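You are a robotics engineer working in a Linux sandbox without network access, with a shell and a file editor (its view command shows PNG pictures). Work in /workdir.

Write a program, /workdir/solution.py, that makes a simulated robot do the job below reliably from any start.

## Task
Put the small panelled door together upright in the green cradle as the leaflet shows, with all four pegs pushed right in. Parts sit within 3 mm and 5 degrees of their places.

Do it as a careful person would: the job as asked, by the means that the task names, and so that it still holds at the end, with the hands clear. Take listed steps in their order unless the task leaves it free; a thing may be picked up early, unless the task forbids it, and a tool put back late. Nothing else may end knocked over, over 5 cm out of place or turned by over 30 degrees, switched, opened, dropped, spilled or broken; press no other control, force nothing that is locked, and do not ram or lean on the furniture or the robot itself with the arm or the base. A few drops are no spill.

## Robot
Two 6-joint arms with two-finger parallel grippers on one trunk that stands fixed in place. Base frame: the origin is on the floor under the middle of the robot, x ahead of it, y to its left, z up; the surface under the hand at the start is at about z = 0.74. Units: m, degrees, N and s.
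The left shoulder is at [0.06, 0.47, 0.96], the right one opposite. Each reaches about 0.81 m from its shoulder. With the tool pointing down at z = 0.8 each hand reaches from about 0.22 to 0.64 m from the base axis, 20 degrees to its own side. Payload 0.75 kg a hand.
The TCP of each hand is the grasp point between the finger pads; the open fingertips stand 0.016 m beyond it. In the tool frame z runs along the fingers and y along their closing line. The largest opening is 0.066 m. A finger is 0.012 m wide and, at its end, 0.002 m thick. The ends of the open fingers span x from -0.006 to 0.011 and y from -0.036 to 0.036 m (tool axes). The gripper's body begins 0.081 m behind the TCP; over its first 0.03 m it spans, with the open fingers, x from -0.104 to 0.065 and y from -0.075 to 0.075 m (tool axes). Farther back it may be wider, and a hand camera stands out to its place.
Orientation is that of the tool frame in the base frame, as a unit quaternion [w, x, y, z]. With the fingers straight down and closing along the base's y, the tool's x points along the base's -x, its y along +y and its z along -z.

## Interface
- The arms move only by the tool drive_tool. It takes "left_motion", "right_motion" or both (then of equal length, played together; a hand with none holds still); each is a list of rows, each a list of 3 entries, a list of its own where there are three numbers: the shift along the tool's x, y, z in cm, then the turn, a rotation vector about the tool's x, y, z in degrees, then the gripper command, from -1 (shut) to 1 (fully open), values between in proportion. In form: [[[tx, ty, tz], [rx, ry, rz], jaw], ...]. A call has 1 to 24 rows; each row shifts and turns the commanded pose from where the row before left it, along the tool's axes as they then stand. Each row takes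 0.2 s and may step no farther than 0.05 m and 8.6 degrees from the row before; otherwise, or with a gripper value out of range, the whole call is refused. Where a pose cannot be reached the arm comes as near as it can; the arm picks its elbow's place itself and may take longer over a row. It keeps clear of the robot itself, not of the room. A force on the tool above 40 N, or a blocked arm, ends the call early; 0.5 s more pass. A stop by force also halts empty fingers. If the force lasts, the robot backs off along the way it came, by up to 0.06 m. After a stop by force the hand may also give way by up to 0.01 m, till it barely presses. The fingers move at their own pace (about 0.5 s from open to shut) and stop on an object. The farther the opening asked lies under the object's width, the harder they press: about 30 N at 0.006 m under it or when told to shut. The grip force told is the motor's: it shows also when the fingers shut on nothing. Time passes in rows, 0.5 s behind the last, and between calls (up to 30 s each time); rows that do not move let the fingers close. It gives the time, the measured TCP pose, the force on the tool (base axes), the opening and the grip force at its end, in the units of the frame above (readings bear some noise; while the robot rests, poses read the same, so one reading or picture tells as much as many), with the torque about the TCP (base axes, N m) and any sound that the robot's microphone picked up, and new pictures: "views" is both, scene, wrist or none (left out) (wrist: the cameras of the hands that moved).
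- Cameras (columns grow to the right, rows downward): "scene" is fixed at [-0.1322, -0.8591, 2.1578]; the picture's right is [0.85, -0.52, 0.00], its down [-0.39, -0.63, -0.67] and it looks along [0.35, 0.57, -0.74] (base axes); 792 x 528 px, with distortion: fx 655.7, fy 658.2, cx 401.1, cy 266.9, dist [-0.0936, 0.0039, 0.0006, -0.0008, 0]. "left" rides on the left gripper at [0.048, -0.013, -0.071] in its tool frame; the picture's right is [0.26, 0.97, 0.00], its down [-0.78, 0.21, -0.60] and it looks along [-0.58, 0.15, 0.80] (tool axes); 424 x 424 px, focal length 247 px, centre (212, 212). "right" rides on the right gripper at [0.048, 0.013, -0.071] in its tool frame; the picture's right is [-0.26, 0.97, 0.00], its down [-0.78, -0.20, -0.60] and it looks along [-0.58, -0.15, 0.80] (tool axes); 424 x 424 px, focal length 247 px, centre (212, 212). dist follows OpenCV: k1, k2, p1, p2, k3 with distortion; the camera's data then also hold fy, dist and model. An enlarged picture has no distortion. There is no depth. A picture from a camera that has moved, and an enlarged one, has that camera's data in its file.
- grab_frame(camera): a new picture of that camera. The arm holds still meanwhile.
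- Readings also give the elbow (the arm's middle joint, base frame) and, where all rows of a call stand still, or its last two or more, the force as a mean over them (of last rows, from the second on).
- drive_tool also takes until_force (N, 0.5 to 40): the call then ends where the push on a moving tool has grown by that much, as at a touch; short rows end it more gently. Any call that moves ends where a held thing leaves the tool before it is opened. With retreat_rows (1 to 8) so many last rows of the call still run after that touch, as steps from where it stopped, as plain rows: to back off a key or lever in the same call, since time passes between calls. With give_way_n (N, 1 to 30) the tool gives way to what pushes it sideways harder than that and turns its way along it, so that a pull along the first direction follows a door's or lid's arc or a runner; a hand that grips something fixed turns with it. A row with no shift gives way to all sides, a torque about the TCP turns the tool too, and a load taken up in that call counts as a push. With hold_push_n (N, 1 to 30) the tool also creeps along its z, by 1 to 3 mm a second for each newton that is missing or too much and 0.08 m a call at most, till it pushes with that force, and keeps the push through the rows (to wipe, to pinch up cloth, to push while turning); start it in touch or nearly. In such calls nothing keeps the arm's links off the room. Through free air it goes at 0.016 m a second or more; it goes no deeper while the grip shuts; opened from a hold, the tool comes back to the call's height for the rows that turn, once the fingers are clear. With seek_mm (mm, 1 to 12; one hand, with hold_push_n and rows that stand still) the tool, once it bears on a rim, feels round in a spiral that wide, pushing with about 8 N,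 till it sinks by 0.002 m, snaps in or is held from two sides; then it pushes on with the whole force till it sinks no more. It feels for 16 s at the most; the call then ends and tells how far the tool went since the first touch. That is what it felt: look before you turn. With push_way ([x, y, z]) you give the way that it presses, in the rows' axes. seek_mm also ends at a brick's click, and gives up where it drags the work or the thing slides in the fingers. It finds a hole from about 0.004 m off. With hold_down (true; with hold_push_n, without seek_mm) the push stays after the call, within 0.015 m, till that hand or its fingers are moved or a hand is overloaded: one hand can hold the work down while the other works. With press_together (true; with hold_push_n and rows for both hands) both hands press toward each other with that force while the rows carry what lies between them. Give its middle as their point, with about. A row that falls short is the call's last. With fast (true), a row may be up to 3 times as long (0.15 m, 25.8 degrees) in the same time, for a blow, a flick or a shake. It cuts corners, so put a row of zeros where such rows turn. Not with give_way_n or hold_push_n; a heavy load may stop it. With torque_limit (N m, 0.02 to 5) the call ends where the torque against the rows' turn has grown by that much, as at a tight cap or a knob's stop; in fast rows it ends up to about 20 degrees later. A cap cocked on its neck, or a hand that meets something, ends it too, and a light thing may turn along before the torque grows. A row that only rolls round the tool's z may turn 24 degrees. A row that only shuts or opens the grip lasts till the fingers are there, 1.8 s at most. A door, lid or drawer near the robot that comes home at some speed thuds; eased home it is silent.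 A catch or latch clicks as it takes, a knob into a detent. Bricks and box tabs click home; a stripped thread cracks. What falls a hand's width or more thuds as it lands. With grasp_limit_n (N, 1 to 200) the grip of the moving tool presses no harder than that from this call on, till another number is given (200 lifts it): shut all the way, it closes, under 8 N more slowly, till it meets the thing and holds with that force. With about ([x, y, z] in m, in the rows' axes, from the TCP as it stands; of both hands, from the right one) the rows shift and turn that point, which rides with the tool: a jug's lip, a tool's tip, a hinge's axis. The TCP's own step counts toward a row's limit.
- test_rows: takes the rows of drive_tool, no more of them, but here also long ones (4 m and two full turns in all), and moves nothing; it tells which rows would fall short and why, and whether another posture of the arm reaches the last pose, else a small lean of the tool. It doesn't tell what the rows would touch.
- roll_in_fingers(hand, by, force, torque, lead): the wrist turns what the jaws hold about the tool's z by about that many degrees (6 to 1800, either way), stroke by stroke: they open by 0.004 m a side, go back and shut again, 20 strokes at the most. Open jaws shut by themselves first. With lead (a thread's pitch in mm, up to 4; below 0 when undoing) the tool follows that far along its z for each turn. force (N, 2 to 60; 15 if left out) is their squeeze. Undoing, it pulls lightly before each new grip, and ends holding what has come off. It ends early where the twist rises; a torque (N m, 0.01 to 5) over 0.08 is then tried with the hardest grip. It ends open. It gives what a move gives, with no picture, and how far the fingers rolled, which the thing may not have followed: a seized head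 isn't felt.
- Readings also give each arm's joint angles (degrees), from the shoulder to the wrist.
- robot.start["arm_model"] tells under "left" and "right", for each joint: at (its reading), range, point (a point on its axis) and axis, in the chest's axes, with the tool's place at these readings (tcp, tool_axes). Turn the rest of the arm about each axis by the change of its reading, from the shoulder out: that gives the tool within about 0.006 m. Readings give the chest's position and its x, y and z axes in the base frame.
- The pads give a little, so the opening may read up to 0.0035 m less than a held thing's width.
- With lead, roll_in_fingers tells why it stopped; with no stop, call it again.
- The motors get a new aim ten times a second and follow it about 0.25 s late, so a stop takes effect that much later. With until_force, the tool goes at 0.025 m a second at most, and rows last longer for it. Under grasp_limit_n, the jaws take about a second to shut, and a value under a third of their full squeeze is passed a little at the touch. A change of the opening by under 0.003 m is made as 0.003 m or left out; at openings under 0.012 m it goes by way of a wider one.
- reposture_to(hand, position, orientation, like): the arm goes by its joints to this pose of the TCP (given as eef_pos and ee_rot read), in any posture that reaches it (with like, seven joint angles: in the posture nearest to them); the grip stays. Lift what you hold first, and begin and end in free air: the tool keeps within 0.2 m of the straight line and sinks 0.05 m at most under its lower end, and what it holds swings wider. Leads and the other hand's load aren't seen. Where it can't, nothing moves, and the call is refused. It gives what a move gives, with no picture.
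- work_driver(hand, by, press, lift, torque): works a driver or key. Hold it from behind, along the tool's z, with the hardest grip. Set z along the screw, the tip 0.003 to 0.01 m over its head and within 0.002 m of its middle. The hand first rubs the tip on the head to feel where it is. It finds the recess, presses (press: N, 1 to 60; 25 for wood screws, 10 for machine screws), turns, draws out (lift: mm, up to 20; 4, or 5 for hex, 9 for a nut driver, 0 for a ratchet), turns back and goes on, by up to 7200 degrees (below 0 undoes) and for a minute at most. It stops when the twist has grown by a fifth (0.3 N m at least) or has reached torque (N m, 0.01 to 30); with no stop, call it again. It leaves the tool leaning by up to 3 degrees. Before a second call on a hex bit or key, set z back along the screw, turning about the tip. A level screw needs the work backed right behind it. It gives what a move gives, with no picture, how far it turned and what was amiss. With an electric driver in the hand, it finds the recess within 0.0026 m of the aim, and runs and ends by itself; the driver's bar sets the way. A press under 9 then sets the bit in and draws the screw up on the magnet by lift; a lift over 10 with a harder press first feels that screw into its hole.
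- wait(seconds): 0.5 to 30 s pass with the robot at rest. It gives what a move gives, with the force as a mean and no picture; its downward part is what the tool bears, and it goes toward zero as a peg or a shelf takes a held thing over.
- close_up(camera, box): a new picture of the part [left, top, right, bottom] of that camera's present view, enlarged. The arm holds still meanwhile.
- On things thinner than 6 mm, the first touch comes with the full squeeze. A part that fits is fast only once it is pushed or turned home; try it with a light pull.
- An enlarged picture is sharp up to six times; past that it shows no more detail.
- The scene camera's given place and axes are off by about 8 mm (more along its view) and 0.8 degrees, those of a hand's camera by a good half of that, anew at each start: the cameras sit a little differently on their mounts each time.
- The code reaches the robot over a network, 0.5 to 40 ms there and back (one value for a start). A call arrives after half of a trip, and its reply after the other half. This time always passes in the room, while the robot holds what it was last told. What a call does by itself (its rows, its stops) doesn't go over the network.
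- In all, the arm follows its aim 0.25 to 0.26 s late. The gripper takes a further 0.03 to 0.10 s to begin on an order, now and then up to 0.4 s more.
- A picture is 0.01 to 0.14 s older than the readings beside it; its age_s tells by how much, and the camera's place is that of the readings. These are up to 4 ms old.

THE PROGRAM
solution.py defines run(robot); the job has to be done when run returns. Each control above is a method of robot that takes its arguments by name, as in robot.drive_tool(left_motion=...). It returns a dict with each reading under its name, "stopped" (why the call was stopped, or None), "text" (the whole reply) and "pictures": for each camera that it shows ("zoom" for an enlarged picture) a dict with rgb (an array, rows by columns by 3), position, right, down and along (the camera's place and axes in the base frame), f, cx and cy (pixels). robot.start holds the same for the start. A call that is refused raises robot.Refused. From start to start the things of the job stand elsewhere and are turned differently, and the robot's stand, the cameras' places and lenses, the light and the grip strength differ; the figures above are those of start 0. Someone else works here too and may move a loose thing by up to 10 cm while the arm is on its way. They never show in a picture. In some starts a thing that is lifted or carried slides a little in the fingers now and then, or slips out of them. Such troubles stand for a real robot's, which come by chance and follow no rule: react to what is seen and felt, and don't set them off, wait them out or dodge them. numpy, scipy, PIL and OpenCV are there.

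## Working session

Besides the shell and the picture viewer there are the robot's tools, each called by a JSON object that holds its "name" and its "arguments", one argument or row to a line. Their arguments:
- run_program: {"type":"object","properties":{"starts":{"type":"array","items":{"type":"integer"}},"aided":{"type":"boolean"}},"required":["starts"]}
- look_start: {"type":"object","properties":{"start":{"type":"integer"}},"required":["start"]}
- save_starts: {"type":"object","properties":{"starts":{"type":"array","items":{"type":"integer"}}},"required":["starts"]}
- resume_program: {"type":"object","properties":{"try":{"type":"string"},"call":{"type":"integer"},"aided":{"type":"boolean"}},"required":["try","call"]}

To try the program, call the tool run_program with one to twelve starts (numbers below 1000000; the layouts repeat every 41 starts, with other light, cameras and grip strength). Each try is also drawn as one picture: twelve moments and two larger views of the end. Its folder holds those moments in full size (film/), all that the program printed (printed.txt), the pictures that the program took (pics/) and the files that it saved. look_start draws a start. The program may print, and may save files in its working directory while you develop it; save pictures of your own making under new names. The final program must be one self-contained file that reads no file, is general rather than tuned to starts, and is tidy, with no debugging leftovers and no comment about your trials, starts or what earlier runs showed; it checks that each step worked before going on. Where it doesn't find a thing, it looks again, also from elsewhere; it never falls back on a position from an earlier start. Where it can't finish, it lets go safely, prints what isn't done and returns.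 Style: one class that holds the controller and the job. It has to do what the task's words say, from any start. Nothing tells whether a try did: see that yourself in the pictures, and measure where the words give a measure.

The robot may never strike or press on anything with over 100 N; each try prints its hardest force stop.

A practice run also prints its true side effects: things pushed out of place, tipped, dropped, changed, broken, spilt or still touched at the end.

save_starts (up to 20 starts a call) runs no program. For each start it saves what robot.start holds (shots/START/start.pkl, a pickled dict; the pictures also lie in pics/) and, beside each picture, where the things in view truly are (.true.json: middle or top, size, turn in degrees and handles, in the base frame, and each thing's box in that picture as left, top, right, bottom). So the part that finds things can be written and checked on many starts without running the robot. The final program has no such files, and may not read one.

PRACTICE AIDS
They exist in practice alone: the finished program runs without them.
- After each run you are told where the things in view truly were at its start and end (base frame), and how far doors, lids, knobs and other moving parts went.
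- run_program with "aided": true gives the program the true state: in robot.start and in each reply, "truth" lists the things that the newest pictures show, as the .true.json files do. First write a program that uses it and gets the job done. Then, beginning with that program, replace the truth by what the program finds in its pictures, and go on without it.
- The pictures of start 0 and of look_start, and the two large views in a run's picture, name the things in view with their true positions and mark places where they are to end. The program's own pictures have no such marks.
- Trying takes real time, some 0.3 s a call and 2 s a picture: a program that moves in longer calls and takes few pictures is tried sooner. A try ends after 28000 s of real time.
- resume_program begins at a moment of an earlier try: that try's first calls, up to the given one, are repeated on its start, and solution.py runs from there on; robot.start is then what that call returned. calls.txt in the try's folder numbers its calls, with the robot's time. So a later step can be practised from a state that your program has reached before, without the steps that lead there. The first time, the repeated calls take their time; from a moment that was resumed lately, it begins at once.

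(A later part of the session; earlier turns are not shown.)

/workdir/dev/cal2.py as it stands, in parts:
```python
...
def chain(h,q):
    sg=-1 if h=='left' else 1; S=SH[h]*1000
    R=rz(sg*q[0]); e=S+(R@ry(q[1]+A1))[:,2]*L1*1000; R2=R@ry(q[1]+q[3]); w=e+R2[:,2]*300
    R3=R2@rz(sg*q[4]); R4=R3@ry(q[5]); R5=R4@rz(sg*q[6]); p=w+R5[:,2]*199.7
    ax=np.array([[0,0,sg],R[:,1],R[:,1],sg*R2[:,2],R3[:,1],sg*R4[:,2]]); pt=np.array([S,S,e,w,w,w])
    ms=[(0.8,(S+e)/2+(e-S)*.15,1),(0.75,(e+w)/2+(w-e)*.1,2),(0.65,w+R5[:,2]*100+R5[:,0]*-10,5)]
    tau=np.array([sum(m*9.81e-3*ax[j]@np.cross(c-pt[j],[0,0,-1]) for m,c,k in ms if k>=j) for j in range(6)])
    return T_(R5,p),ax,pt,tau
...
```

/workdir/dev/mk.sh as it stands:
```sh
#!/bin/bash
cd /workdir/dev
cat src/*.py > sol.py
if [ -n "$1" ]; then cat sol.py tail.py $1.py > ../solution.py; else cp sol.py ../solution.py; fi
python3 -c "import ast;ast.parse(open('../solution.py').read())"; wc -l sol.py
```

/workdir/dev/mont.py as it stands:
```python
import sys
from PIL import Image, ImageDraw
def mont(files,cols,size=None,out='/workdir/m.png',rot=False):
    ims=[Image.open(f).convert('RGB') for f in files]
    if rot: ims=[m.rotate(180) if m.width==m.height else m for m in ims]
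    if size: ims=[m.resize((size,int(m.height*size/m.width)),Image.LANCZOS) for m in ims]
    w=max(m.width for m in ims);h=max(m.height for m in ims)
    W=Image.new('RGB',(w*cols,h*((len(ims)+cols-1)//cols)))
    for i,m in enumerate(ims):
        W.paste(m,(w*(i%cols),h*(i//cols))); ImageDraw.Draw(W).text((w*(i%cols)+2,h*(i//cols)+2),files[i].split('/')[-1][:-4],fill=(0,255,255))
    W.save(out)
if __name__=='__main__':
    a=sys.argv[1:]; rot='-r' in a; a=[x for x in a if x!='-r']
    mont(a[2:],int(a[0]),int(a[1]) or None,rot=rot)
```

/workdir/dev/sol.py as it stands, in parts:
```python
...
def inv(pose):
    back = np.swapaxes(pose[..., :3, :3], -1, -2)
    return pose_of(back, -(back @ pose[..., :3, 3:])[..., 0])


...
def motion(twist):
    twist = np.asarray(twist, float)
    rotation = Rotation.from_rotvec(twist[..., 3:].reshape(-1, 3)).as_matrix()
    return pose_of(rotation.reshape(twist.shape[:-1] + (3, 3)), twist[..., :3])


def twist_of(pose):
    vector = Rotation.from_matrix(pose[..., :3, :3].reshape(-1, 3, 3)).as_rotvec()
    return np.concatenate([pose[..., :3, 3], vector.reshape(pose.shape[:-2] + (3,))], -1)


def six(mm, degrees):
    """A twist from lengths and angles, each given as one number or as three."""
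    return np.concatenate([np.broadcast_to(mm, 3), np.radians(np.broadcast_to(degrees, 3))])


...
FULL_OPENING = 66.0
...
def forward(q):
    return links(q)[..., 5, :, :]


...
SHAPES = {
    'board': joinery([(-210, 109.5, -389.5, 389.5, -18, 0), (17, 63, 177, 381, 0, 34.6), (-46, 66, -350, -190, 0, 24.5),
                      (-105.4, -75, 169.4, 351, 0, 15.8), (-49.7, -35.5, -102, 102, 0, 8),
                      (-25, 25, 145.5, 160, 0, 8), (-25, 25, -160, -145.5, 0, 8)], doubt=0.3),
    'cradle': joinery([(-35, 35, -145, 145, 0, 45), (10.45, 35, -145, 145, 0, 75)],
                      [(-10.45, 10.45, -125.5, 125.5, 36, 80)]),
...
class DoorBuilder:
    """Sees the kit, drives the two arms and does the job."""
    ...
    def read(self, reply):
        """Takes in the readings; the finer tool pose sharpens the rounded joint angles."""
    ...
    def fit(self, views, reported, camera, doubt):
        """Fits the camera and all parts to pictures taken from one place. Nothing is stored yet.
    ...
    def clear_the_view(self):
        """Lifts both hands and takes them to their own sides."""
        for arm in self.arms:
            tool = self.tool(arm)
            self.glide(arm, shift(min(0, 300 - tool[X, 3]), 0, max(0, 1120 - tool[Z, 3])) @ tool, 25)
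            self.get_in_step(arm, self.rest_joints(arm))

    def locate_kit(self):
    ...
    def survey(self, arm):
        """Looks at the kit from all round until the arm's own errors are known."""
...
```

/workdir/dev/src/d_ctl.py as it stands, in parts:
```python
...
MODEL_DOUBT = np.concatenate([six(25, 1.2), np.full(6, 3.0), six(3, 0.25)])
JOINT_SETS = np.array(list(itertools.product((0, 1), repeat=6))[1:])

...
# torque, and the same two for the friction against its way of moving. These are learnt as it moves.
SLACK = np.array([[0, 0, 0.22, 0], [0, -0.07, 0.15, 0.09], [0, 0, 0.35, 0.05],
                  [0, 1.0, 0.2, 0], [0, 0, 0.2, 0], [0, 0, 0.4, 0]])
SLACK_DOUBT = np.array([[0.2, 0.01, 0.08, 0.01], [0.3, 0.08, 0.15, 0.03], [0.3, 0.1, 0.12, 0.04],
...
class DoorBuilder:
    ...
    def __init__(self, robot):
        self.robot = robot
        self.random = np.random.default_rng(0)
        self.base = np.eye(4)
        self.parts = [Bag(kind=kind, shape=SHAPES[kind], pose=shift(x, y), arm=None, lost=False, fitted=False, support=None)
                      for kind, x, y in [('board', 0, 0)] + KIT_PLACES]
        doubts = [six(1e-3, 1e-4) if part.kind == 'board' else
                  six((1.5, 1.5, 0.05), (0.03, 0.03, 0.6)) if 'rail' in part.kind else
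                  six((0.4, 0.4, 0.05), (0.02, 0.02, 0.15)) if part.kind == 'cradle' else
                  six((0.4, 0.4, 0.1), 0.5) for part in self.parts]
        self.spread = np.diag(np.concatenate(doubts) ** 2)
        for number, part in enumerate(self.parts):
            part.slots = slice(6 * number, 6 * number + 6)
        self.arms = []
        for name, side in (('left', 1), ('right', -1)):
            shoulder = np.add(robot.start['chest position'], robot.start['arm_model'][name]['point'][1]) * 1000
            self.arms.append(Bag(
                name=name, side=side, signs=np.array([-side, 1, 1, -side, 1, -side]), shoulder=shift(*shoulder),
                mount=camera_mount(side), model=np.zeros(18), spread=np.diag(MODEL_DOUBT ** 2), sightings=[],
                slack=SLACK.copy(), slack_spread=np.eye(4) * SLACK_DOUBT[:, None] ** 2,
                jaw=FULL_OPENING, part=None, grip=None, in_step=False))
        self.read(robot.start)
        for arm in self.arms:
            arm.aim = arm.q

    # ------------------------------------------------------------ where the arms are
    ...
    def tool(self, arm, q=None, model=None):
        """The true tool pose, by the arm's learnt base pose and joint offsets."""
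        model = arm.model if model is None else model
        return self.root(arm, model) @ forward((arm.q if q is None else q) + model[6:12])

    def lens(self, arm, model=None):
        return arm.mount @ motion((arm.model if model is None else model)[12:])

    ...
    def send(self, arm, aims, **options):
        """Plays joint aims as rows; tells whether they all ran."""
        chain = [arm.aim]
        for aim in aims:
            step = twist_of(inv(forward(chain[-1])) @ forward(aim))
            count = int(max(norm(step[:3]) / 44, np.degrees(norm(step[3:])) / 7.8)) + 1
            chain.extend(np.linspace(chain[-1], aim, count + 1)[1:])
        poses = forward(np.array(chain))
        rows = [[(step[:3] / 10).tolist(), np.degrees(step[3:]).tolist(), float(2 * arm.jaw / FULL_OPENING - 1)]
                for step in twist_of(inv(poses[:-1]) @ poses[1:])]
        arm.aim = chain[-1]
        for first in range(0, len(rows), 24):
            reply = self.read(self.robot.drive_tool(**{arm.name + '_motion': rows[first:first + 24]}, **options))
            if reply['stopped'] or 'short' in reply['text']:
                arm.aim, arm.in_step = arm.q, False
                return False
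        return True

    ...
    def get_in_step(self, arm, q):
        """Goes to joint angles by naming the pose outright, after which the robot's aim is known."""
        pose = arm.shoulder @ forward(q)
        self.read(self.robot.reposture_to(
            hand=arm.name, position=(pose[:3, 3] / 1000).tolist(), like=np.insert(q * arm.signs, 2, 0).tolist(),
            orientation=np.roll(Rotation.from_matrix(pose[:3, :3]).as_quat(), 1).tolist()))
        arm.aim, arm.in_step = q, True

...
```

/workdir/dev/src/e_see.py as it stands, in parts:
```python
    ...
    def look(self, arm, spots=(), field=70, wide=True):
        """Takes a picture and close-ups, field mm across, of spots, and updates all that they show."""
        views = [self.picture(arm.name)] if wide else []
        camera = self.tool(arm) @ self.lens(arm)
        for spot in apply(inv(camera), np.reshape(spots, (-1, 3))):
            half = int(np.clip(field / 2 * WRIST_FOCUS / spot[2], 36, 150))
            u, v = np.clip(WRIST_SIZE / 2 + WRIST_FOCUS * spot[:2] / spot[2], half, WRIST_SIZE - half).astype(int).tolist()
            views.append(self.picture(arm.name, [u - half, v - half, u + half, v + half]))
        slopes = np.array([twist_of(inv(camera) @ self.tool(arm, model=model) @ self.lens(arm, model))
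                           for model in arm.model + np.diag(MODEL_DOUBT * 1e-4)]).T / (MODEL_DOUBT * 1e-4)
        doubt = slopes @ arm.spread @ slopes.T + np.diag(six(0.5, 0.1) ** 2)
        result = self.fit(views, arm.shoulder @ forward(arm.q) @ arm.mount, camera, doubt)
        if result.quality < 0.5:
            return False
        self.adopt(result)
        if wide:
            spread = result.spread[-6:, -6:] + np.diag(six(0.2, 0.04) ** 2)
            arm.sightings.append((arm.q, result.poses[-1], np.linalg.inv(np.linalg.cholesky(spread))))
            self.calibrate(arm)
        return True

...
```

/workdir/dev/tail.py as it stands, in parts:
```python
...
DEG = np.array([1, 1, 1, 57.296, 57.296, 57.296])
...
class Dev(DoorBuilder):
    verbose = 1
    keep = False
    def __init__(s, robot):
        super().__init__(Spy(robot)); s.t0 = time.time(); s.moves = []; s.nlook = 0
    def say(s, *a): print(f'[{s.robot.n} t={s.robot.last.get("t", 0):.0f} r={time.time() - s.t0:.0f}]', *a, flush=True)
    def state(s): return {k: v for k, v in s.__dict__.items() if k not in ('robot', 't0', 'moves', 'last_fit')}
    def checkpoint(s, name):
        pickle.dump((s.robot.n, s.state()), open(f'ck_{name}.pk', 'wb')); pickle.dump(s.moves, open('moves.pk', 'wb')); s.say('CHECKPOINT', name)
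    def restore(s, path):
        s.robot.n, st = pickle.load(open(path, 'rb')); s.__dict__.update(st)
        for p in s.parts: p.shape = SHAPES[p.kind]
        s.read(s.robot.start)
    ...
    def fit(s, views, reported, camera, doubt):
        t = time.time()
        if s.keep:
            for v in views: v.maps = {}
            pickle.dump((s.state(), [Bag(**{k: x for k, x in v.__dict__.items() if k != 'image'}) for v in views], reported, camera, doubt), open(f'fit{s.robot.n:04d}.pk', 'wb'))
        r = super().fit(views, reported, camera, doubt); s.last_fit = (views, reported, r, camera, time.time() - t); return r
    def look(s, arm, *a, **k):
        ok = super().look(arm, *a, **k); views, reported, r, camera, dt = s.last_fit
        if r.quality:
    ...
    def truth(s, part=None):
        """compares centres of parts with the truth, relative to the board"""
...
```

```bash
cd /workdir; cat runs/012_start0/printed.txt; cat runs/011_start0/printed.txt | head -70; tail -30 runs/011_start0/solution.py; tail -5 runs/012_start0/calls.txt
```

```text
q1 0.02 [0.007 0.008 0.013 0.022 0.023 0.021] [0.102 0.116 0.089 0.036 0.081 0.036]
q1 0.05 [0.006 0.011 0.016 0.016 0.016 0.008] [0.105 0.074 0.067 0.02  0.065 0.041]
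q1 0.1 [0.007 0.01  0.059 0.017 0.08  0.023] [0.524 0.567 0.344 0.158 0.099 0.029]
q1 0.2 [0.012 0.016 0.021 0.026 0.036 0.019] [0.643 0.525 0.876 0.171 0.562 0.03 ]
q1 0.4 [0.009 0.013 0.031 0.089 0.084 0.087] [0.348 0.634 0.794 0.234 0.385 0.039]
q1 0.8 [0.018 0.016 0.048 0.13  0.263 0.262] [0.948 1.131 1.669 0.359 0.87  0.031]
q5 0.02 [0.014 0.01  0.016 0.037 0.038 0.091] [0.501 0.468 0.461 0.13  0.373 0.038]
q5 0.05 [0.007 0.015 0.028 0.025 0.031 0.045] [0.296 0.576 1.087 0.26  0.626 0.033]
q5 0.1 [0.007 0.01  0.023 0.019 0.084 0.036] [0.355 0.382 0.78  0.219 0.49  0.045]
q5 0.2 [0.01  0.015 0.06  0.152 0.091 0.192] [0.573 0.464 1.057 0.238 0.723 0.046]
q5 0.4 [0.015 0.021 0.028 0.17  0.116 0.192] [0.803 0.883 1.568 0.352 0.922 0.129]
q5 0.8 [0.009 0.028 0.062 0.144 0.24  0.481] [0.647 0.543 1.444 0.215 0.921 0.124]
sweep 0.004 [0.05  0.031 0.067 0.167 0.183 0.217] [0.181 0.12  0.149 0.2   0.339 0.24 ]
sweep 0.012 [0.061 0.058 0.146 0.167 0.262 0.207] [0.253 0.084 0.174 0.158 0.25  0.409]
sweep 0.04 [0.068 0.08  0.146 0.181 0.198 0.174] [0.093 0.472 0.329 0.156 0.147 0.177]
[231 t=495 r=249] end
still aim [0. 0. 0. 0. 0. 0.] q [-0.004  1.735  0.366  0.304 -0.342  0.106]
still aim [0. 0. 0. 0. 0. 0.] q [-0.008  1.727  0.378  0.305 -0.335  0.105]
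still aim [0. 0. 0. 0. 0. 0.] q [-0.014  1.702  0.425  0.294 -0.359  0.112]
still aim [0. 0. 0. 0. 0. 0.] q [-0.001  1.7    0.432  0.276 -0.307  0.095]
q1 jump in band aim [0. 0. 0. 0. 0. 0.] q [-0.035  1.682  0.486  0.206 -0.016  0.205]
q1 jump in band aim [0. 0. 0. 0. 0. 0.] q [-0.023  1.656  0.658  0.298 -0.054  0.402]
q1 jump in band aim [0. 0. 0. 0. 0. 0.] q [-0.02   1.602  0.677  0.297  0.139  0.188]
q1 jump in band aim [0. 0. 0. 0. 0. 0.] q [-0.043  1.619  0.67   0.1    0.051  0.157]
q1 jump in band aim [0. 0. 0. 0. 0. 0.] q [-0.035  1.627  0.633  0.183  0.229  0.123]
q1 jump in band aim [0. 0. 0. 0. 0. 0.] q [-0.002  1.613  0.58   0.52   0.301  0.092]
q1 jump 1.2 aim [0. 0. 0. 0. 0. 0.] q [-0.01   1.814  0.544  0.193  0.158  0.019]
q1 jump 1.2 aim [0. 0. 0. 0. 0. 0.] q [-0.028  0.959  0.548  0.168  0.057  0.367]
q1 jump 1.2 aim [0. 0. 0. 0. 0. 0.] q [-0.035  1.846  0.687  0.279 -0.218  0.102]
q1 jump 1.2 aim [0. 0. 0. 0. 0. 0.] q [-0.043  1.012  0.785  0.16  -0.398  0.405]
q1 jump 1.2 aim [0. 0. 0. 0. 0. 0.] q [-0.065  1.666  0.816  0.271  0.129  0.283]
q1 jump 1.2 aim [0. 0. 0. 0. 0. 0.] q [-0.038  0.747  0.886  0.212 -0.202  0.19 ]
q1 slow 1.2 aim [0. 0. 0. 0. 0. 0.] q [-0.034  1.629  0.387  0.296  0.254 -0.   ]
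q1 slow 1.2 aim [0. 0. 0. 0. 0. 0.] q [-0.068  1.119  0.458  0.469 -0.049 -0.041]
q1 slow 1.2 aim [0. 0. 0. 0. 0. 0.] q [-0.063  1.714  0.597  0.222  0.069  0.1  ]
q1 slow 1.2 aim [0. 0. 0. 0. 0. 0.] q [-0.037  1.182  0.43   0.092 -0.118  0.219]
q4 jump 0.6 aim [0. 0. 0. 0. 0. 0.] q [-0.053  1.2    0.882  0.186 -0.263  0.071]
q4 jump 0.6 aim [0. 0. 0. 0. 0. 0.] q [-0.057  1.199  0.79   0.47   0.08  -0.222]
q4 jump 0.6 aim [0. 0. 0. 0. 0. 0.] q [-0.059  1.174  0.798  0.514  0.159 -0.104]
q4 jump 0.6 aim [0. 0. 0. 0. 0. 0.] q [-0.062  1.213  0.505  0.511 -0.266 -0.088]
q4 jump 0.6 aim [0. 0. 0. 0. 0. 0.] q [-0.062  1.175  0.571  0.042 -0.152  0.254]
q4 jump 0.6 aim [0. 0. 0. 0. 0. 0.] q [-0.075  1.165  0.627  0.473  0.06   0.145]
q0 jump 0.5 aim [0. 0. 0. 0. 0. 0.] q [ 0.157  1.189  0.516  0.39   0.093 -0.223]
q0 jump 0.5 aim [0. 0. 0. 0. 0. 0.] q [-0.216  1.184  0.576  0.364  0.178  0.177]
q0 jump 0.5 aim [0. 0. 0. 0. 0. 0.] q [ 0.033  1.224  0.503  0.07  -0.031  0.256]
q0 jump 0.5 aim [0. 0. 0. 0. 0. 0.] q [-0.418  1.229  0.497  0.39   0.077  0.077]
q0 jump 0.5 aim [0. 0. 0. 0. 0. 0.] q [ 0.101  1.199  0.521  0.308 -0.111  0.094]
q0 jump 0.5 aim [0. 0. 0. 0. 0. 0.] q [-0.254  1.229  0.485  0.616  0.15  -0.204]
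all creep aim [0.06 0.15 0.1  0.07 0.07 0.1 ] q [-0.249  1.25   0.441  0.688 -0.129 -0.288]
all creep aim [0.12 0.3  0.2  0.14 0.14 0.2 ] q [-0.245  1.232  0.797  0.192 -0.019  0.398]
all creep aim [0.18 0.45 0.3  0.21 0.21 0.3 ] q [-0.194  1.226  0.894  0.589  0.47   0.362]
all creep aim [0.24 0.6  0.4  0.28 0.28 0.4 ] q [-0.021  1.216  0.909  0.511  0.382  0.589]
all creep aim [0.3  0.75 0.5  0.35 0.35 0.5 ] q [-0.005  1.261  0.873  0.567  0.17   0.667]
all creep aim [0.36 0.9  0.6  0.42 0.42 0.6 ] q [0.026 1.444 0.969 0.676 0.335 0.68 ]
all creep aim [0.42 1.05 0.7  0.49 0.49 0.7 ] q [0.076 1.585 1.194 0.599 0.248 1.072]
all creep aim [0.36 0.9  0.6  0.42 0.42 0.6 ] q [0.094 1.621 1.16  0.602 0.351 1.081]
all creep aim [0.3  0.75 0.5  0.35 0.35 0.5 ] q [0.091 1.604 1.199 0.661 0.393 0.777]
all creep aim [0.24 0.6  0.4  0.28 0.28 0.4 ] q [0.093 1.609 1.19  0.615 0.375 0.699]
all creep aim [0.18 0.45 0.3  0.21 0.21 0.3 ] q [0.094 1.613 1.128 0.511 0.205 0.393]
all creep aim [0.12 0.3  0.2  0.14 0.14 0.2 ] q [0.079 1.599 0.91  0.498 0.345 0.292]
all creep aim [0.06 0.15 0.1  0.07 0.07 0.1 ] q [ 0.086  1.57   0.776  0.214 -0.226  0.115]
all creep aim [0. 0. 0. 0. 0. 0.] q [ 0.083  1.577  0.746  0.21  -0.173  0.109]
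all creep aim [-0.06 -0.15 -0.1  -0.07 -0.07 -0.1 ] q [-0.028  1.574  0.758  0.378 -0.059 -0.343]
all creep aim [-0.12 -0.3  -0.2  -0.14 -0.14 -0.2 ] q [-0.02   1.573  0.707  0.096 -0.161 -0.109]
all creep aim [-0.18 -0.45 -0.3  -0.21 -0.21 -0.3 ] q [-0.038  1.544  0.703  0.107 -0.097 -0.179]
all creep aim [-0.24 -0.6  -0.4  -0.28 -0.28 -0.4 ] q [-0.085  1.484  0.59   0.138 -0.102 -0.187]
all creep aim [-0.3  -0.75 -0.5  -0.35 -0.35 -0.5 ] q [-0.141  1.339  0.262 -0.084 -0.258 -0.291]
all creep aim [-0.36 -0.9  -0.6  -0.42 -0.42 -0.6 ] q [-0.128  1.297  0.065 -0.094 -0.14  -0.405]
all creep aim [-0.42 -1.05 -0.7  -0.49 -0.49 -0.7 ] q [-0.214  1.282 -0.384  0.081  0.02  -0.902]
all creep aim [-0.36 -0.9  -0.6  -0.42 -0.42 -0.6 ] q [-0.231  1.28  -0.421 -0.006 -0.144 -0.706]
all creep aim [-0.3  -0.75 -0.5  -0.35 -0.35 -0.5 ] q [-0.248  1.244 -0.317 -0.079 -0.249 -0.291]
all creep aim [-0.24 -0.6  -0.4  -0.28 -0.28 -0.4 ] q [-0.235  1.228 -0.097  0.093 -0.217 -0.305]
all creep aim [-0.18 -0.45 -0.3  -0.21 -0.21 -0.3 ] q [-0.234  1.245  0.061 -0.195 -0.25   0.005]
all creep aim [-0.12 -0.3  -0.2  -0.14 -0.14 -0.2 ] q [-0.218  1.191  0.157  0.182  0.053 -0.009]
all creep aim [-0.06 -0.15 -0.1  -0.07 -0.07 -0.1 ] q [-0.215  1.199  0.408  0.199 -0.024  0.011]
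all creep aim [0. 0. 0. 0. 0. 0.] q [-0.211  1.216  0.604  0.42   0.072  0.105]
    def truth(s, part=None):
        """compares centres of parts with the truth, relative to the board"""
        T = s.robot.truth or []
        for t in T:
            if 'kit board' in t['name']: s.origin = np.array(t['centre']) * 1000 + [50, 0, 0]; s.origin[2] = 759
        out = []
        for p in ([part] if part else s.parts[1:]):
            c = apply(p.pose, (p.shape.hull.reshape(-1, 3).min(0) + p.shape.hull.reshape(-1, 3).max(0)) / 2)
            cand = [t for t in T if p.kind in t['name'] and 'board' not in t['name']]
            if not cand or not hasattr(s, 'origin'): continue
            t = min(cand, key=lambda t: norm(np.array(t['centre']) * 1000 - s.origin - c)); tc = np.array(t['centre']) * 1000 - s.origin
            out.append(f"{p.kind} true {tc} yaw {t['yaw']} tilt {t['tilt']} est-true {c - tc} rot {(twist_of(p.pose) * DEG)[3:]}")
        return '\n      '.join(out)

def run(robot):
    d = Dev(robot); d.restore('/workdir/runs/010_start0/ck_survey.pk')
    arm = d.arms[0]; np.set_printoptions(precision=3)
    home = shift(-20, 20, 150) @ turn(X, -45) @ turn(Z, 90) @ POINTING_DOWN
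    d.move(arm, d.joints(arm, home)); c = arm.aim.copy(); L = []
    def go(tag, aims):
        d.send(arm, aims); L.append((tag, arm.aim - c, arm.q - c)); print(tag, 'aim', arm.aim - c, 'q', arm.q - c)
    for i in range(4): go('still', [c] * 3)
    e = np.eye(6)
    for i in range(6): go('q1 jump in band', [c + e[1] * 0.4 * (-1) ** i] * 3 + [c])
    for i in range(6): go('q1 jump 1.2', [c + e[1] * 1.2 * (-1) ** i] * 3 + [c])
    for i in range(4): go('q1 slow 1.2', list(np.linspace(c, c + e[1] * 1.2 * (-1) ** i, 12)) + list(np.linspace(c + e[1] * 1.2 * (-1) ** i, c, 12)))
    for i in range(6): go('q4 jump 0.6', [c + e[4] * 0.6 * (-1) ** i] * 3 + [c])
    for i in range(6): go('q0 jump 0.5', [c + e[0] * 0.5 * (-1) ** i] * 3 + [c])
    for x in np.r_[np.arange(0.1, 0.8, 0.1), np.arange(0.6, -0.8, -0.1), np.arange(-0.6, 0.01, 0.1)]: go('all creep', [c + x * np.array([.6, 1.5, 1, .7, .7, 1])] * 2)
    pickle.dump(L, open('L.pk', 'wb'))
227 485.0 s drive_tool
228 487.5 s drive_tool
229 490.1 s drive_tool
230 492.6 s drive_tool
231 495.1 s drive_tool
```

```bash
cd /workdir/dev; cat t_board.py; cat > t_fit.py <<'EOF'
import sys, glob
exec(open('/workdir/dev/sol.py').read()); exec(open('/workdir/dev/tail.py').read())
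def load(path):
    st, views, reported, camera, doubt = pickle.load(open(path, 'rb'))
    d = DoorBuilder.__new__(DoorBuilder); d.__dict__.update(st)
    for p in d.parts: p.shape = SHAPES[p.kind]
    for v in views: v.image = cv2.GaussianBlur(np.log(v.rgb.astype(np.float32) + 20), (0, 0), 0.7)
    return d, views, reported, camera, doubt
if __name__ == '__main__':
    for f in ('0007', '0030'):
        d, views, reported, camera, doubt = load(f'/workdir/runs/010_start0/fit{f}.pk')
        print(f, np.sqrt(np.diag(doubt)) * DEG)
        for k in range(8):
            t = time.time(); r = d.fit(views, reported, camera, doubt)
            print(f'{r.quality:.2f}', twist_of(inv(camera) @ r.poses[-1]) * DEG, f'{time.time() - t:.1f}s', r.support.round(1))
EOF
./mk.sh; python3 t_fit.py
```

```text
import sys,pickle,json,time
src=''.join(open(f'/workdir/dev/src/{n}.py').read() for n in ('a_geo','b_kit','c_vis','d_ctl','e_see'))
exec(src)
np.set_printoptions(precision=2,suppress=True,linewidth=200)
for s in range(20):
    st=pickle.load(open(f'/workdir/shots/{s}/start.pkl','rb'))
    t=json.load(open(f'/workdir/shots/{s}/pics/000_scene.true.json'))
    c=[x['centre'] for x in t['things'] if 'cradle' in x['name']]
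    d=DoorBuilder(Bag(start=st)); v=view_of(st['pictures']['scene']); v.name='scene'
    f=d.fit; Q=[]
    def g(*a):
        r=f(*a); Q.append(round(r.quality,2)); return r
    d.fit=g
    t0=time.time(); ok=d.find_board(v)
    print(s,ok,Q,twist_of(inv(d.base))*[1,1,1,57,57,57],c,round(time.time()-t0,2))
910 sol.py
0007 [32.82 34.43 31.54  4.98  3.72  4.47]
0.73 [ 18.18 -18.46 -19.07  -0.97   2.58   0.9 ] 2.5s [0.8 0.9 0.9 1.  1.  0.4 0.2 0.  0.  0.  0.  0.  0.4 0.5 0.5]
0.74 [ 18.07 -18.41 -19.1   -0.96   2.59   0.91] 1.2s [0.8 0.9 0.9 1.  1.  0.4 0.2 0.  0.  0.  0.  0.  0.4 0.5 0.5]
0.73 [ 18.42 -18.6  -19.02  -0.99   2.54   0.89] 1.2s [0.8 0.9 0.9 1.  1.  0.4 0.2 0.  0.  0.  0.  0.  0.4 0.5 0.5]
0.73 [ 18.18 -18.47 -19.08  -0.97   2.58   0.91] 1.3s [0.8 0.9 0.9 1.  1.  0.4 0.3 0.  0.  0.  0.  0.  0.4 0.5 0.5]
0.73 [ 18.14 -18.46 -19.08  -0.97   2.58   0.91] 1.2s [0.8 0.9 0.9 1.  1.  0.4 0.2 0.  0.  0.  0.  0.  0.4 0.5 0.5]
0.73 [ 18.17 -18.46 -19.09  -0.97   2.58   0.91] 1.2s [0.8 0.9 0.9 1.  1.  0.4 0.2 0.  0.  0.  0.  0.  0.4 0.5 0.5]
0.73 [ 16.58 -17.57 -19.72  -0.88   2.81   1.04] 1.2s [0.8 0.9 0.9 1.  1.  0.4 0.3 0.  0.  0.  0.  0.3 0.4 0.5 0.5]
0.73 [ 18.16 -18.47 -19.1   -0.97   2.58   0.91] 1.2s [0.8 0.9 0.9 1.  1.  0.4 0.2 0.  0.  0.  0.  0.  0.4 0.5 0.5]
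0030 [35.11 36.28 31.94  5.11  3.73  4.3 ]
0.85 [13.36  2.11  3.72  2.78  2.59 -4.4 ] 2.0s [1.  1.  0.9 0.7 0.  0.  0.  0.5 0.  0.7 0.  0.  0.  0.  0. ]
0.85 [13.38  2.12  3.72  2.79  2.58 -4.4 ] 1.1s [1.  1.  0.9 0.7 0.  0.  0.  0.5 0.  0.7 0.  0.  0.  0.  0. ]
0.85 [13.38  2.12  3.72  2.79  2.58 -4.4 ] 1.2s [1.  1.  0.9 0.7 0.  0.  0.  0.5 0.  0.7 0.  0.  0.  0.  0. ]
0.85 [13.35  2.11  3.72  2.78  2.59 -4.4 ] 1.2s [1.  1.  0.9 0.7 0.  0.  0.  0.5 0.  0.8 0.  0.  0.  0.  0. ]
0.85 [13.38  2.13  3.71  2.79  2.58 -4.4 ] 1.1s [1.  1.  0.9 0.7 0.  0.  0.  0.5 0.  0.7 0.  0.  0.  0.  0. ]
0.83 [13.25  2.06  3.67  2.77  2.6  -4.39] 1.1s [1.  1.  0.9 0.7 0.  0.  0.  0.5 0.  0.6 0.  0.  0.  0.  0. ]
0.87 [13.75  2.45  3.76  2.85  2.52 -4.42] 1.1s [1.  1.  0.9 0.7 0.  0.  0.  0.7 0.  0.7 0.  0.  0.  0.  0. ]
0.86 [13.4   2.13  3.7   2.79  2.58 -4.4 ] 1.1s [1.  1.  0.9 0.7 0.  0.  0.  0.5 0.  0.8 0.  0.  0.  0.  0. ]
```

View /workdir/runs/010_start0/L0007.jpg

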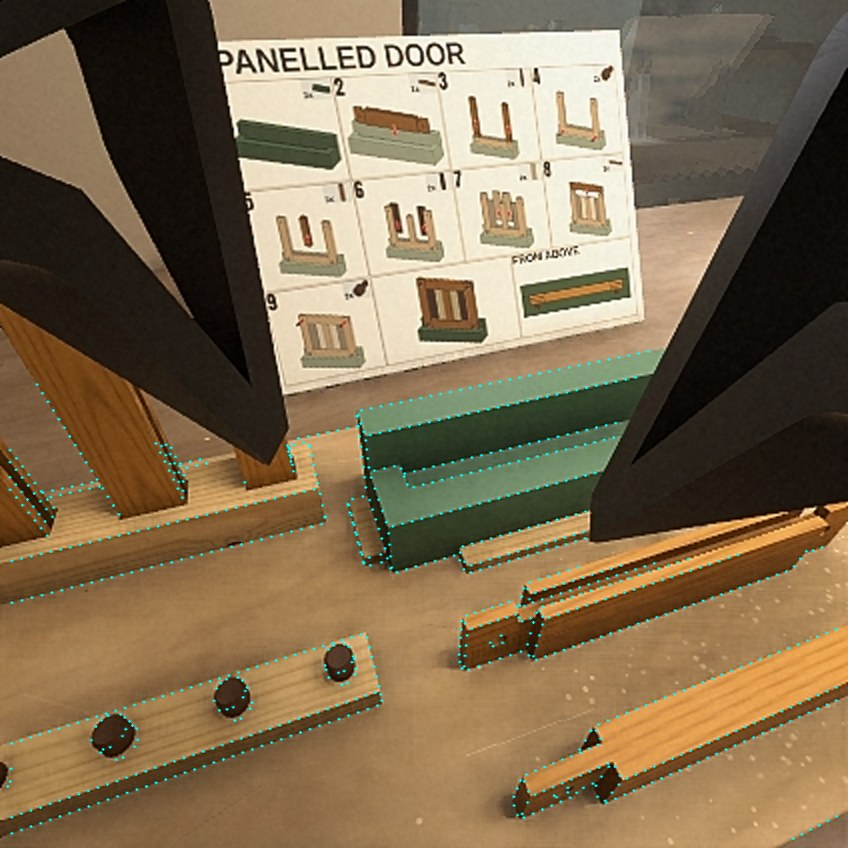

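```bash
cd /workdir; python3 dev/mont.py 2 800 runs/010_start0/L0009.jpg runs/010_start0/L0013.jpg runs/010_start0/L0019.jpg runs/010_start0/L0025.jpg; cd dev; cat > t_fit2.py <<'EOF'
exec(open('/workdir/dev/t_fit.py').read().split("if __name__")[0])
for f in ('0009', '0011', '0013', '0015', '0019', '0021', '0023', '0025', '0027'):
    d, views, reported, camera, doubt = load(f'/workdir/runs/010_start0/fit{f}.pk')
    print(f, np.sqrt(np.diag(doubt)) * DEG, d.arms[0].q)
    for k in range(2):
        t = time.time(); r = d.fit(views, reported, camera, doubt + np.diag(six(8, 2) ** 2))
        print(f'   {r.quality:.2f}', twist_of(inv(camera) @ r.poses[-1]) * DEG, f'{time.time() - t:.1f}s', r.support.round(1))
EOF
python3 t_fit2.py
```

```text
0009 [2.15 2.38 1.94 0.44 0.33 0.23] [-42.78   1.71 110.7    7.62  43.9  -49.72]
   0.84 [-2.83 -1.61 -0.26  0.31 -0.06 -0.08] 1.9s [1.  1.  0.9 0.  0.  0.6 0.6 0.  0.  0.  0.  0.4 0.5 0.5 0.7]
   0.84 [-2.83 -1.6  -0.26  0.31 -0.05 -0.08] 1.1s [1.  1.  0.9 0.  0.  0.6 0.6 0.  0.  0.  0.  0.4 0.5 0.5 0.7]
0011 [1.92 1.43 0.82 0.33 0.42 0.28] [-47.35  22.32  83.8   25.59  72.78   9.25]
   0.90 [ 0.37 -1.78  0.81 -0.46  0.03  0.09] 1.5s [0.8 1.  0.9 0.  0.9 1.  0.9 0.  0.  1.  0.  0.  0.  0.6 0.7]
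   0.91 [ 0.41 -1.83  0.79 -0.47  0.02  0.09] 0.9s [0.9 1.  0.9 0.  0.9 1.  0.9 0.  0.  1.  0.  0.  0.  0.6 0.7]
0013 [1.67 1.22 1.07 0.24 0.22 0.16] [-33.4   27.54  81.79 -21.68  56.55 -58.81]
   0.94 [-4.31 -1.43  0.34 -0.18  0.2  -0.16] 1.5s [1.  1.  0.8 0.9 1.  1.  0.9 0.  0.  0.  0.  0.  0.  0.  0.4]
   0.94 [-4.31 -1.43  0.34 -0.18  0.2  -0.16] 0.9s [1.  1.  0.8 0.9 1.  1.  0.9 0.  0.  0.  0.  0.  0.  0.  0.4]
0015 [2.36 1.46 1.97 0.35 0.41 0.27] [-26.18  23.17 101.96 -58.48  39.34 -78.91]
   0.91 [-5.29 -2.84 -1.37 -0.42  0.14 -0.28] 1.5s [0.9 1.  0.9 0.9 0.  0.  0.  0.  0.  0.  0.  0.  0.  0.6 0.7]
   0.91 [-5.29 -2.84 -1.37 -0.42  0.14 -0.28] 0.9s [0.9 1.  0.9 0.9 0.  0.  0.  0.  0.  0.  0.  0.  0.  0.6 0.7]
0019 [2.7  1.58 1.74 0.41 0.34 0.4 ] [-27.11  22.5  100.23 -41.62  30.37 118.3 ]
   0.90 [ 1.33 -6.47 -3.84  0.26 -0.19 -0.4 ] 1.4s [1.  0.9 0.8 0.6 0.  0.  1.  1.  1.  0.9 0.9 0.  0.  0.  0. ]
   0.90 [ 1.33 -6.47 -3.84  0.26 -0.19 -0.4 ] 0.9s [1.  0.9 0.8 0.6 0.  0.  1.  1.  1.  0.9 0.9 0.  0.  0.  0. ]
0021 [2.18 1.27 1.43 0.39 0.34 0.21] [ -51.59   18.23  118.53   90.09   17.22 -101.21]
   0.86 [-1.84 -4.02 -2.83  0.5  -0.48 -0.35] 1.7s [0.9 0.9 0.8 0.  0.  0.  0.8 1.  0.  1.  0.3 0.  0.  0.  0. ]
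   0.86 [-1.84 -4.02 -2.83  0.5  -0.48 -0.35] 1.0s [0.9 0.9 0.8 0.  0.  0.  0.8 1.  0.  1.  0.3 0.  0.  0.  0. ]
0023 [0.7  0.6  0.56 0.13 0.13 0.11] [-44.06   9.25  96.81  -1.41  59.98  -5.51]
   0.90 [-0.15  0.18  0.11  0.09  0.15  0.  ] 1.5s [1.  0.9 0.9 0.9 0.  0.8 0.6 0.  0.  0.  0.  0.  0.5 0.5 0.7]
   0.90 [-0.15  0.19  0.11  0.09  0.15  0.  ] 1.2s [0.9 0.9 0.9 0.9 0.  0.8 0.6 0.  0.  0.  0.  0.  0.5 0.5 0.7]
0025 [0.87 1.01 0.73 0.23 0.17 0.14] [-52.16  -1.03 115.75  33.9   42.46 -79.9 ]
   0.79 [-3.61 -3.   -1.23 -0.03 -0.14 -0.01] 1.8s [0.9 0.9 0.  0.  0.8 0.6 0.6 0.  0.  0.  0.  0.5 0.5 0.6 0.6]
   0.79 [-3.6  -3.   -1.22 -0.03 -0.14 -0.01] 1.0s [0.9 0.9 0.  0.  0.8 0.6 0.6 0.  0.  0.  0.  0.5 0.5 0.6 0.6]
0027 [0.67 0.63 0.55 0.13 0.13 0.11] [-47.22  18.29  88.86  25.63  70.04  22.66]
   0.92 [ 0.86 -0.64  0.01 -0.05  0.11  0.02] 1.6s [1.  1.  0.7 0.7 1.  0.8 1.  1.  0.6 1.  0.9 0.  0.  0.5 0.8]
   0.92 [ 0.86 -0.64  0.01 -0.05  0.11  0.02] 1.1s [1.  1.  0.7 0.7 1.  0.8 1.  1.  0.6 1.  0.9 0.  0.  0.5 0.8]
```

View /workdir/m.png

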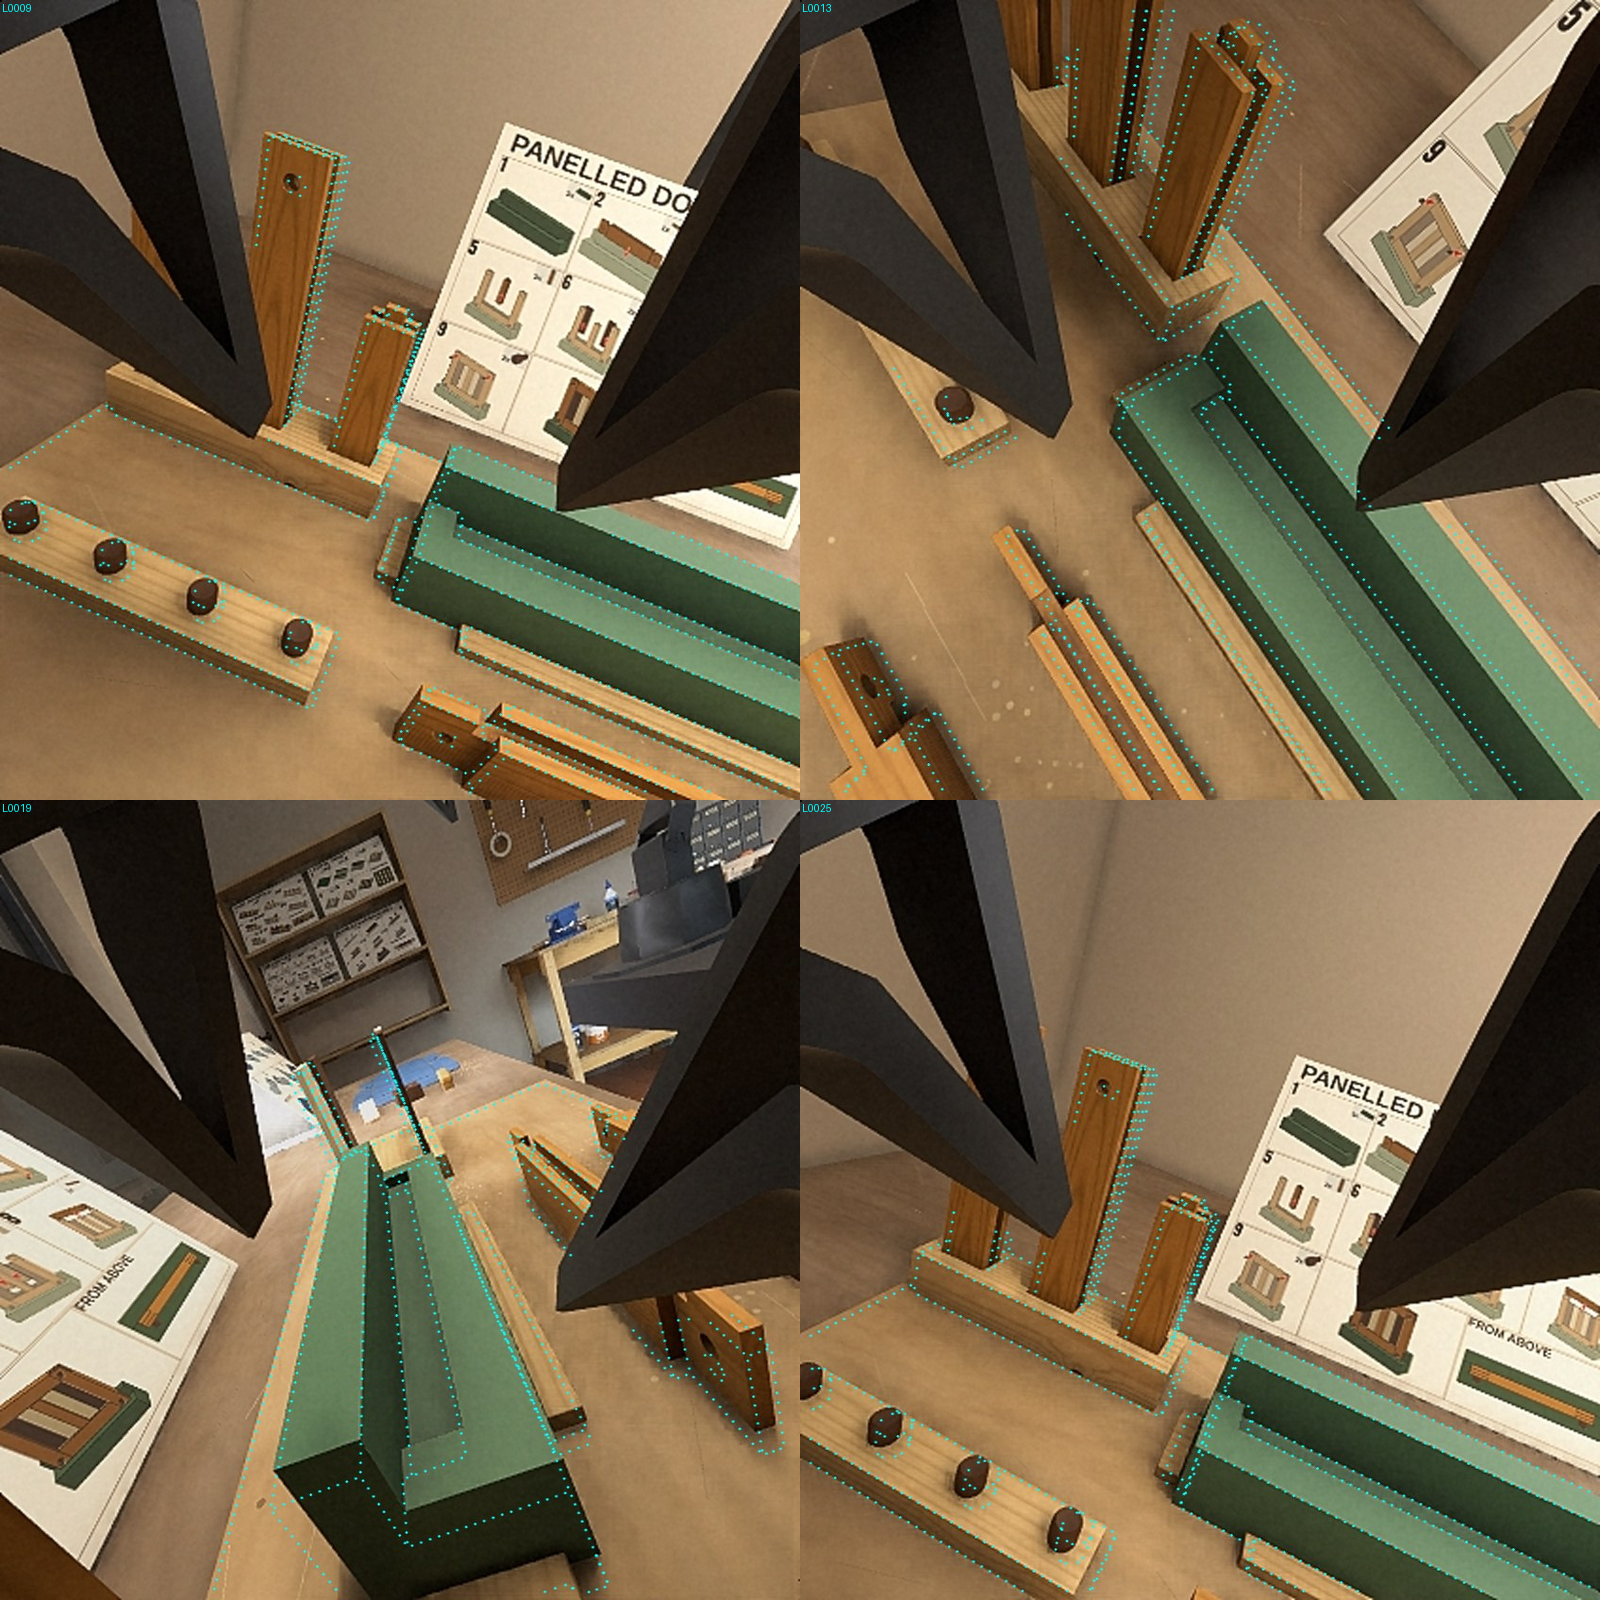

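```bash
cd /workdir/dev; python3 - <<'EOF'
import re
p='src/e_see.py'; s=open(p).read()
s=s.replace("""        result = self.fit(views, arm.shoulder @ forward(arm.q) @ arm.mount, camera, doubt)
        if result.quality < 0.5:
            return False
""","""        reported, result = arm.shoulder @ forward(arm.q) @ arm.mount, Bag(quality=0)
        for widening in (0, 1) if len(arm.sightings) > 5 else (1, 1.5):
            if result.quality < 0.8:
                attempt = self.fit(views, reported, camera, doubt + np.diag(six(6, 1.5) * widening) ** 2)
                result = attempt if attempt.quality > result.quality + 0.02 else result
        if result.quality < 0.55:
            return False
""")
open(p,'w').write(s)
p='src/d_ctl.py'; s=open(p).read()
s=s.replace("""        poses = forward(np.array(chain))
        rows = [[(step[:3] / 10).tolist(), np.degrees(step[3:]).tolist(), float(2 * arm.jaw / FULL_OPENING - 1)]
                for step in twist_of(inv(poses[:-1]) @ poses[1:])]
        arm.aim = chain[-1]
""","""        rows, arm.aim = [], chain[-1]
        for pose in forward(np.array(chain[1:])):
            step = np.round(twist_of(inv(arm.command) @ pose) / ROW_UNITS, 2)
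            arm.command = arm.command @ motion(step * ROW_UNITS)
            rows.append([step[:3].tolist(), step[3:].tolist(), round(2 * arm.jaw / FULL_OPENING - 1, 2)])
""")
s=s.replace("arm.aim, arm.in_step = arm.q, False","arm.aim, arm.command, arm.in_step = arm.q, forward(arm.q), False")
s=s.replace("arm.aim, arm.in_step = q, True","arm.aim, arm.command, arm.in_step = q, forward(q), True")
s=s.replace("            arm.aim = arm.q\n","            arm.aim, arm.command = arm.q, forward(arm.q)\n")
s=s.replace("JOINT_SETS = ","ROW_UNITS = six(10, 1)\nJOINT_SETS = ")
s=s.replace("""SLACK = np.array([[0, 0, 0.22, 0], [0, -0.07, 0.15, 0.09], [0, 0, 0.35, 0.05],
                  [0, 1.0, 0.2, 0], [0, 0, 0.2, 0], [0, 0, 0.4, 0]])""","""SLACK = np.array([[0, 0, 0.22, 0], [-0.2, -0.14, 0.13, 0.085], [-0.1, -0.05, 0.27, 0.03],
                  [0, 0, 0.14, 0], [0, -0.3, 0.12, 0], [0, 0, 0.3, 0]])""")
open(p,'w').write(s)
EOF
cat > x3.py <<'EOF'

def run(robot):
    d = Dev(robot)
    d.clear_the_view()
    d.say(d.locate_kit(), twist_of(inv(d.base)) * DEG)
    for arm in d.arms:
        d.say(d.survey(arm), arm.model * np.r_[DEG, np.ones(6), DEG], '\n  sd', np.sqrt(np.diag(arm.spread)) * np.r_[DEG, np.ones(6), DEG], '\n', arm.slack.T)
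        for q, seen, w in arm.sightings: print('   res', twist_of(inv(seen) @ d.tool(arm, q) @ d.lens(arm)) * DEG)
    d.say(d.truth())
    d.checkpoint('survey')
    d.read(robot.wait(seconds=0.5))
EOF
python3 - <<'EOF'
p='/workdir/dev/tail.py'; s=open(p).read()
s=s.replace("""        T = s.robot.truth or []
        for t in T:
            if 'kit board' in t['name']: s.origin""","""        T = s.robot.truth or []
        for t in T + (s.robot.start.get('truth') or []):
            if 'kit board' in t['name'] and not hasattr(s, 'origin'): s.origin""")
s=s.replace("""        r = super().fit(views, reported, camera, doubt); s.last_fit = (views, reported, r, camera, time.time() - t); return r""",
"""        r = super().fit(views, reported, camera, doubt)
        if s.last_fit is None or s.last_fit[0] is not views or r.quality > s.last_fit[2].quality + 0.02: s.last_fit = (views, reported, r, camera, time.time() - t)
        return r""")
s=s.replace("    keep = False\n","    keep = False\n    last_fit = None\n")
open(p,'w').write(s)
EOF
./mk.sh x3; python3 -c "
import pickle,json
print(json.load(open('/workdir/shots/0/pics/000_scene.true.json'))['things'][:4])"
```

```text
916 sol.py
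[{'name': 'wide bottom rail', 'centre': [0.42, 0.02, 0.781], 'size': [0.25, 0.044, 0.02], 'yaw': -90.0, 'tilt': 90, 'foot_top_z': [0.759, 0.803], 'box': [370, 284, 423, 361]}, {'name': 'narrow top rail', 'centre': [0.355, 0.02, 0.777], 'size': [0.25, 0.036, 0.02], 'yaw': -90.0, 'tilt': 90, 'foot_top_z': [0.759, 0.795], 'box': [349, 296, 373, 333]}, {'name': 'oak stile', 'centre': [0.56, 0.37, 0.864], 'size': [0.036, 0.21, 0.02], 'yaw': -90.0, 'tilt': 90, 'foot_top_z': [0.759, 0.969], 'box': [366, 168, 380, 223]}, {'name': 'oak stile', 'centre': [0.56, 0.295, 0.864], 'size': [0.036, 0.21, 0.02], 'yaw': -90.0, 'tilt': 90, 'foot_top_z': [0.759, 0.969], 'box': [380, 184, 393, 232]}]
```

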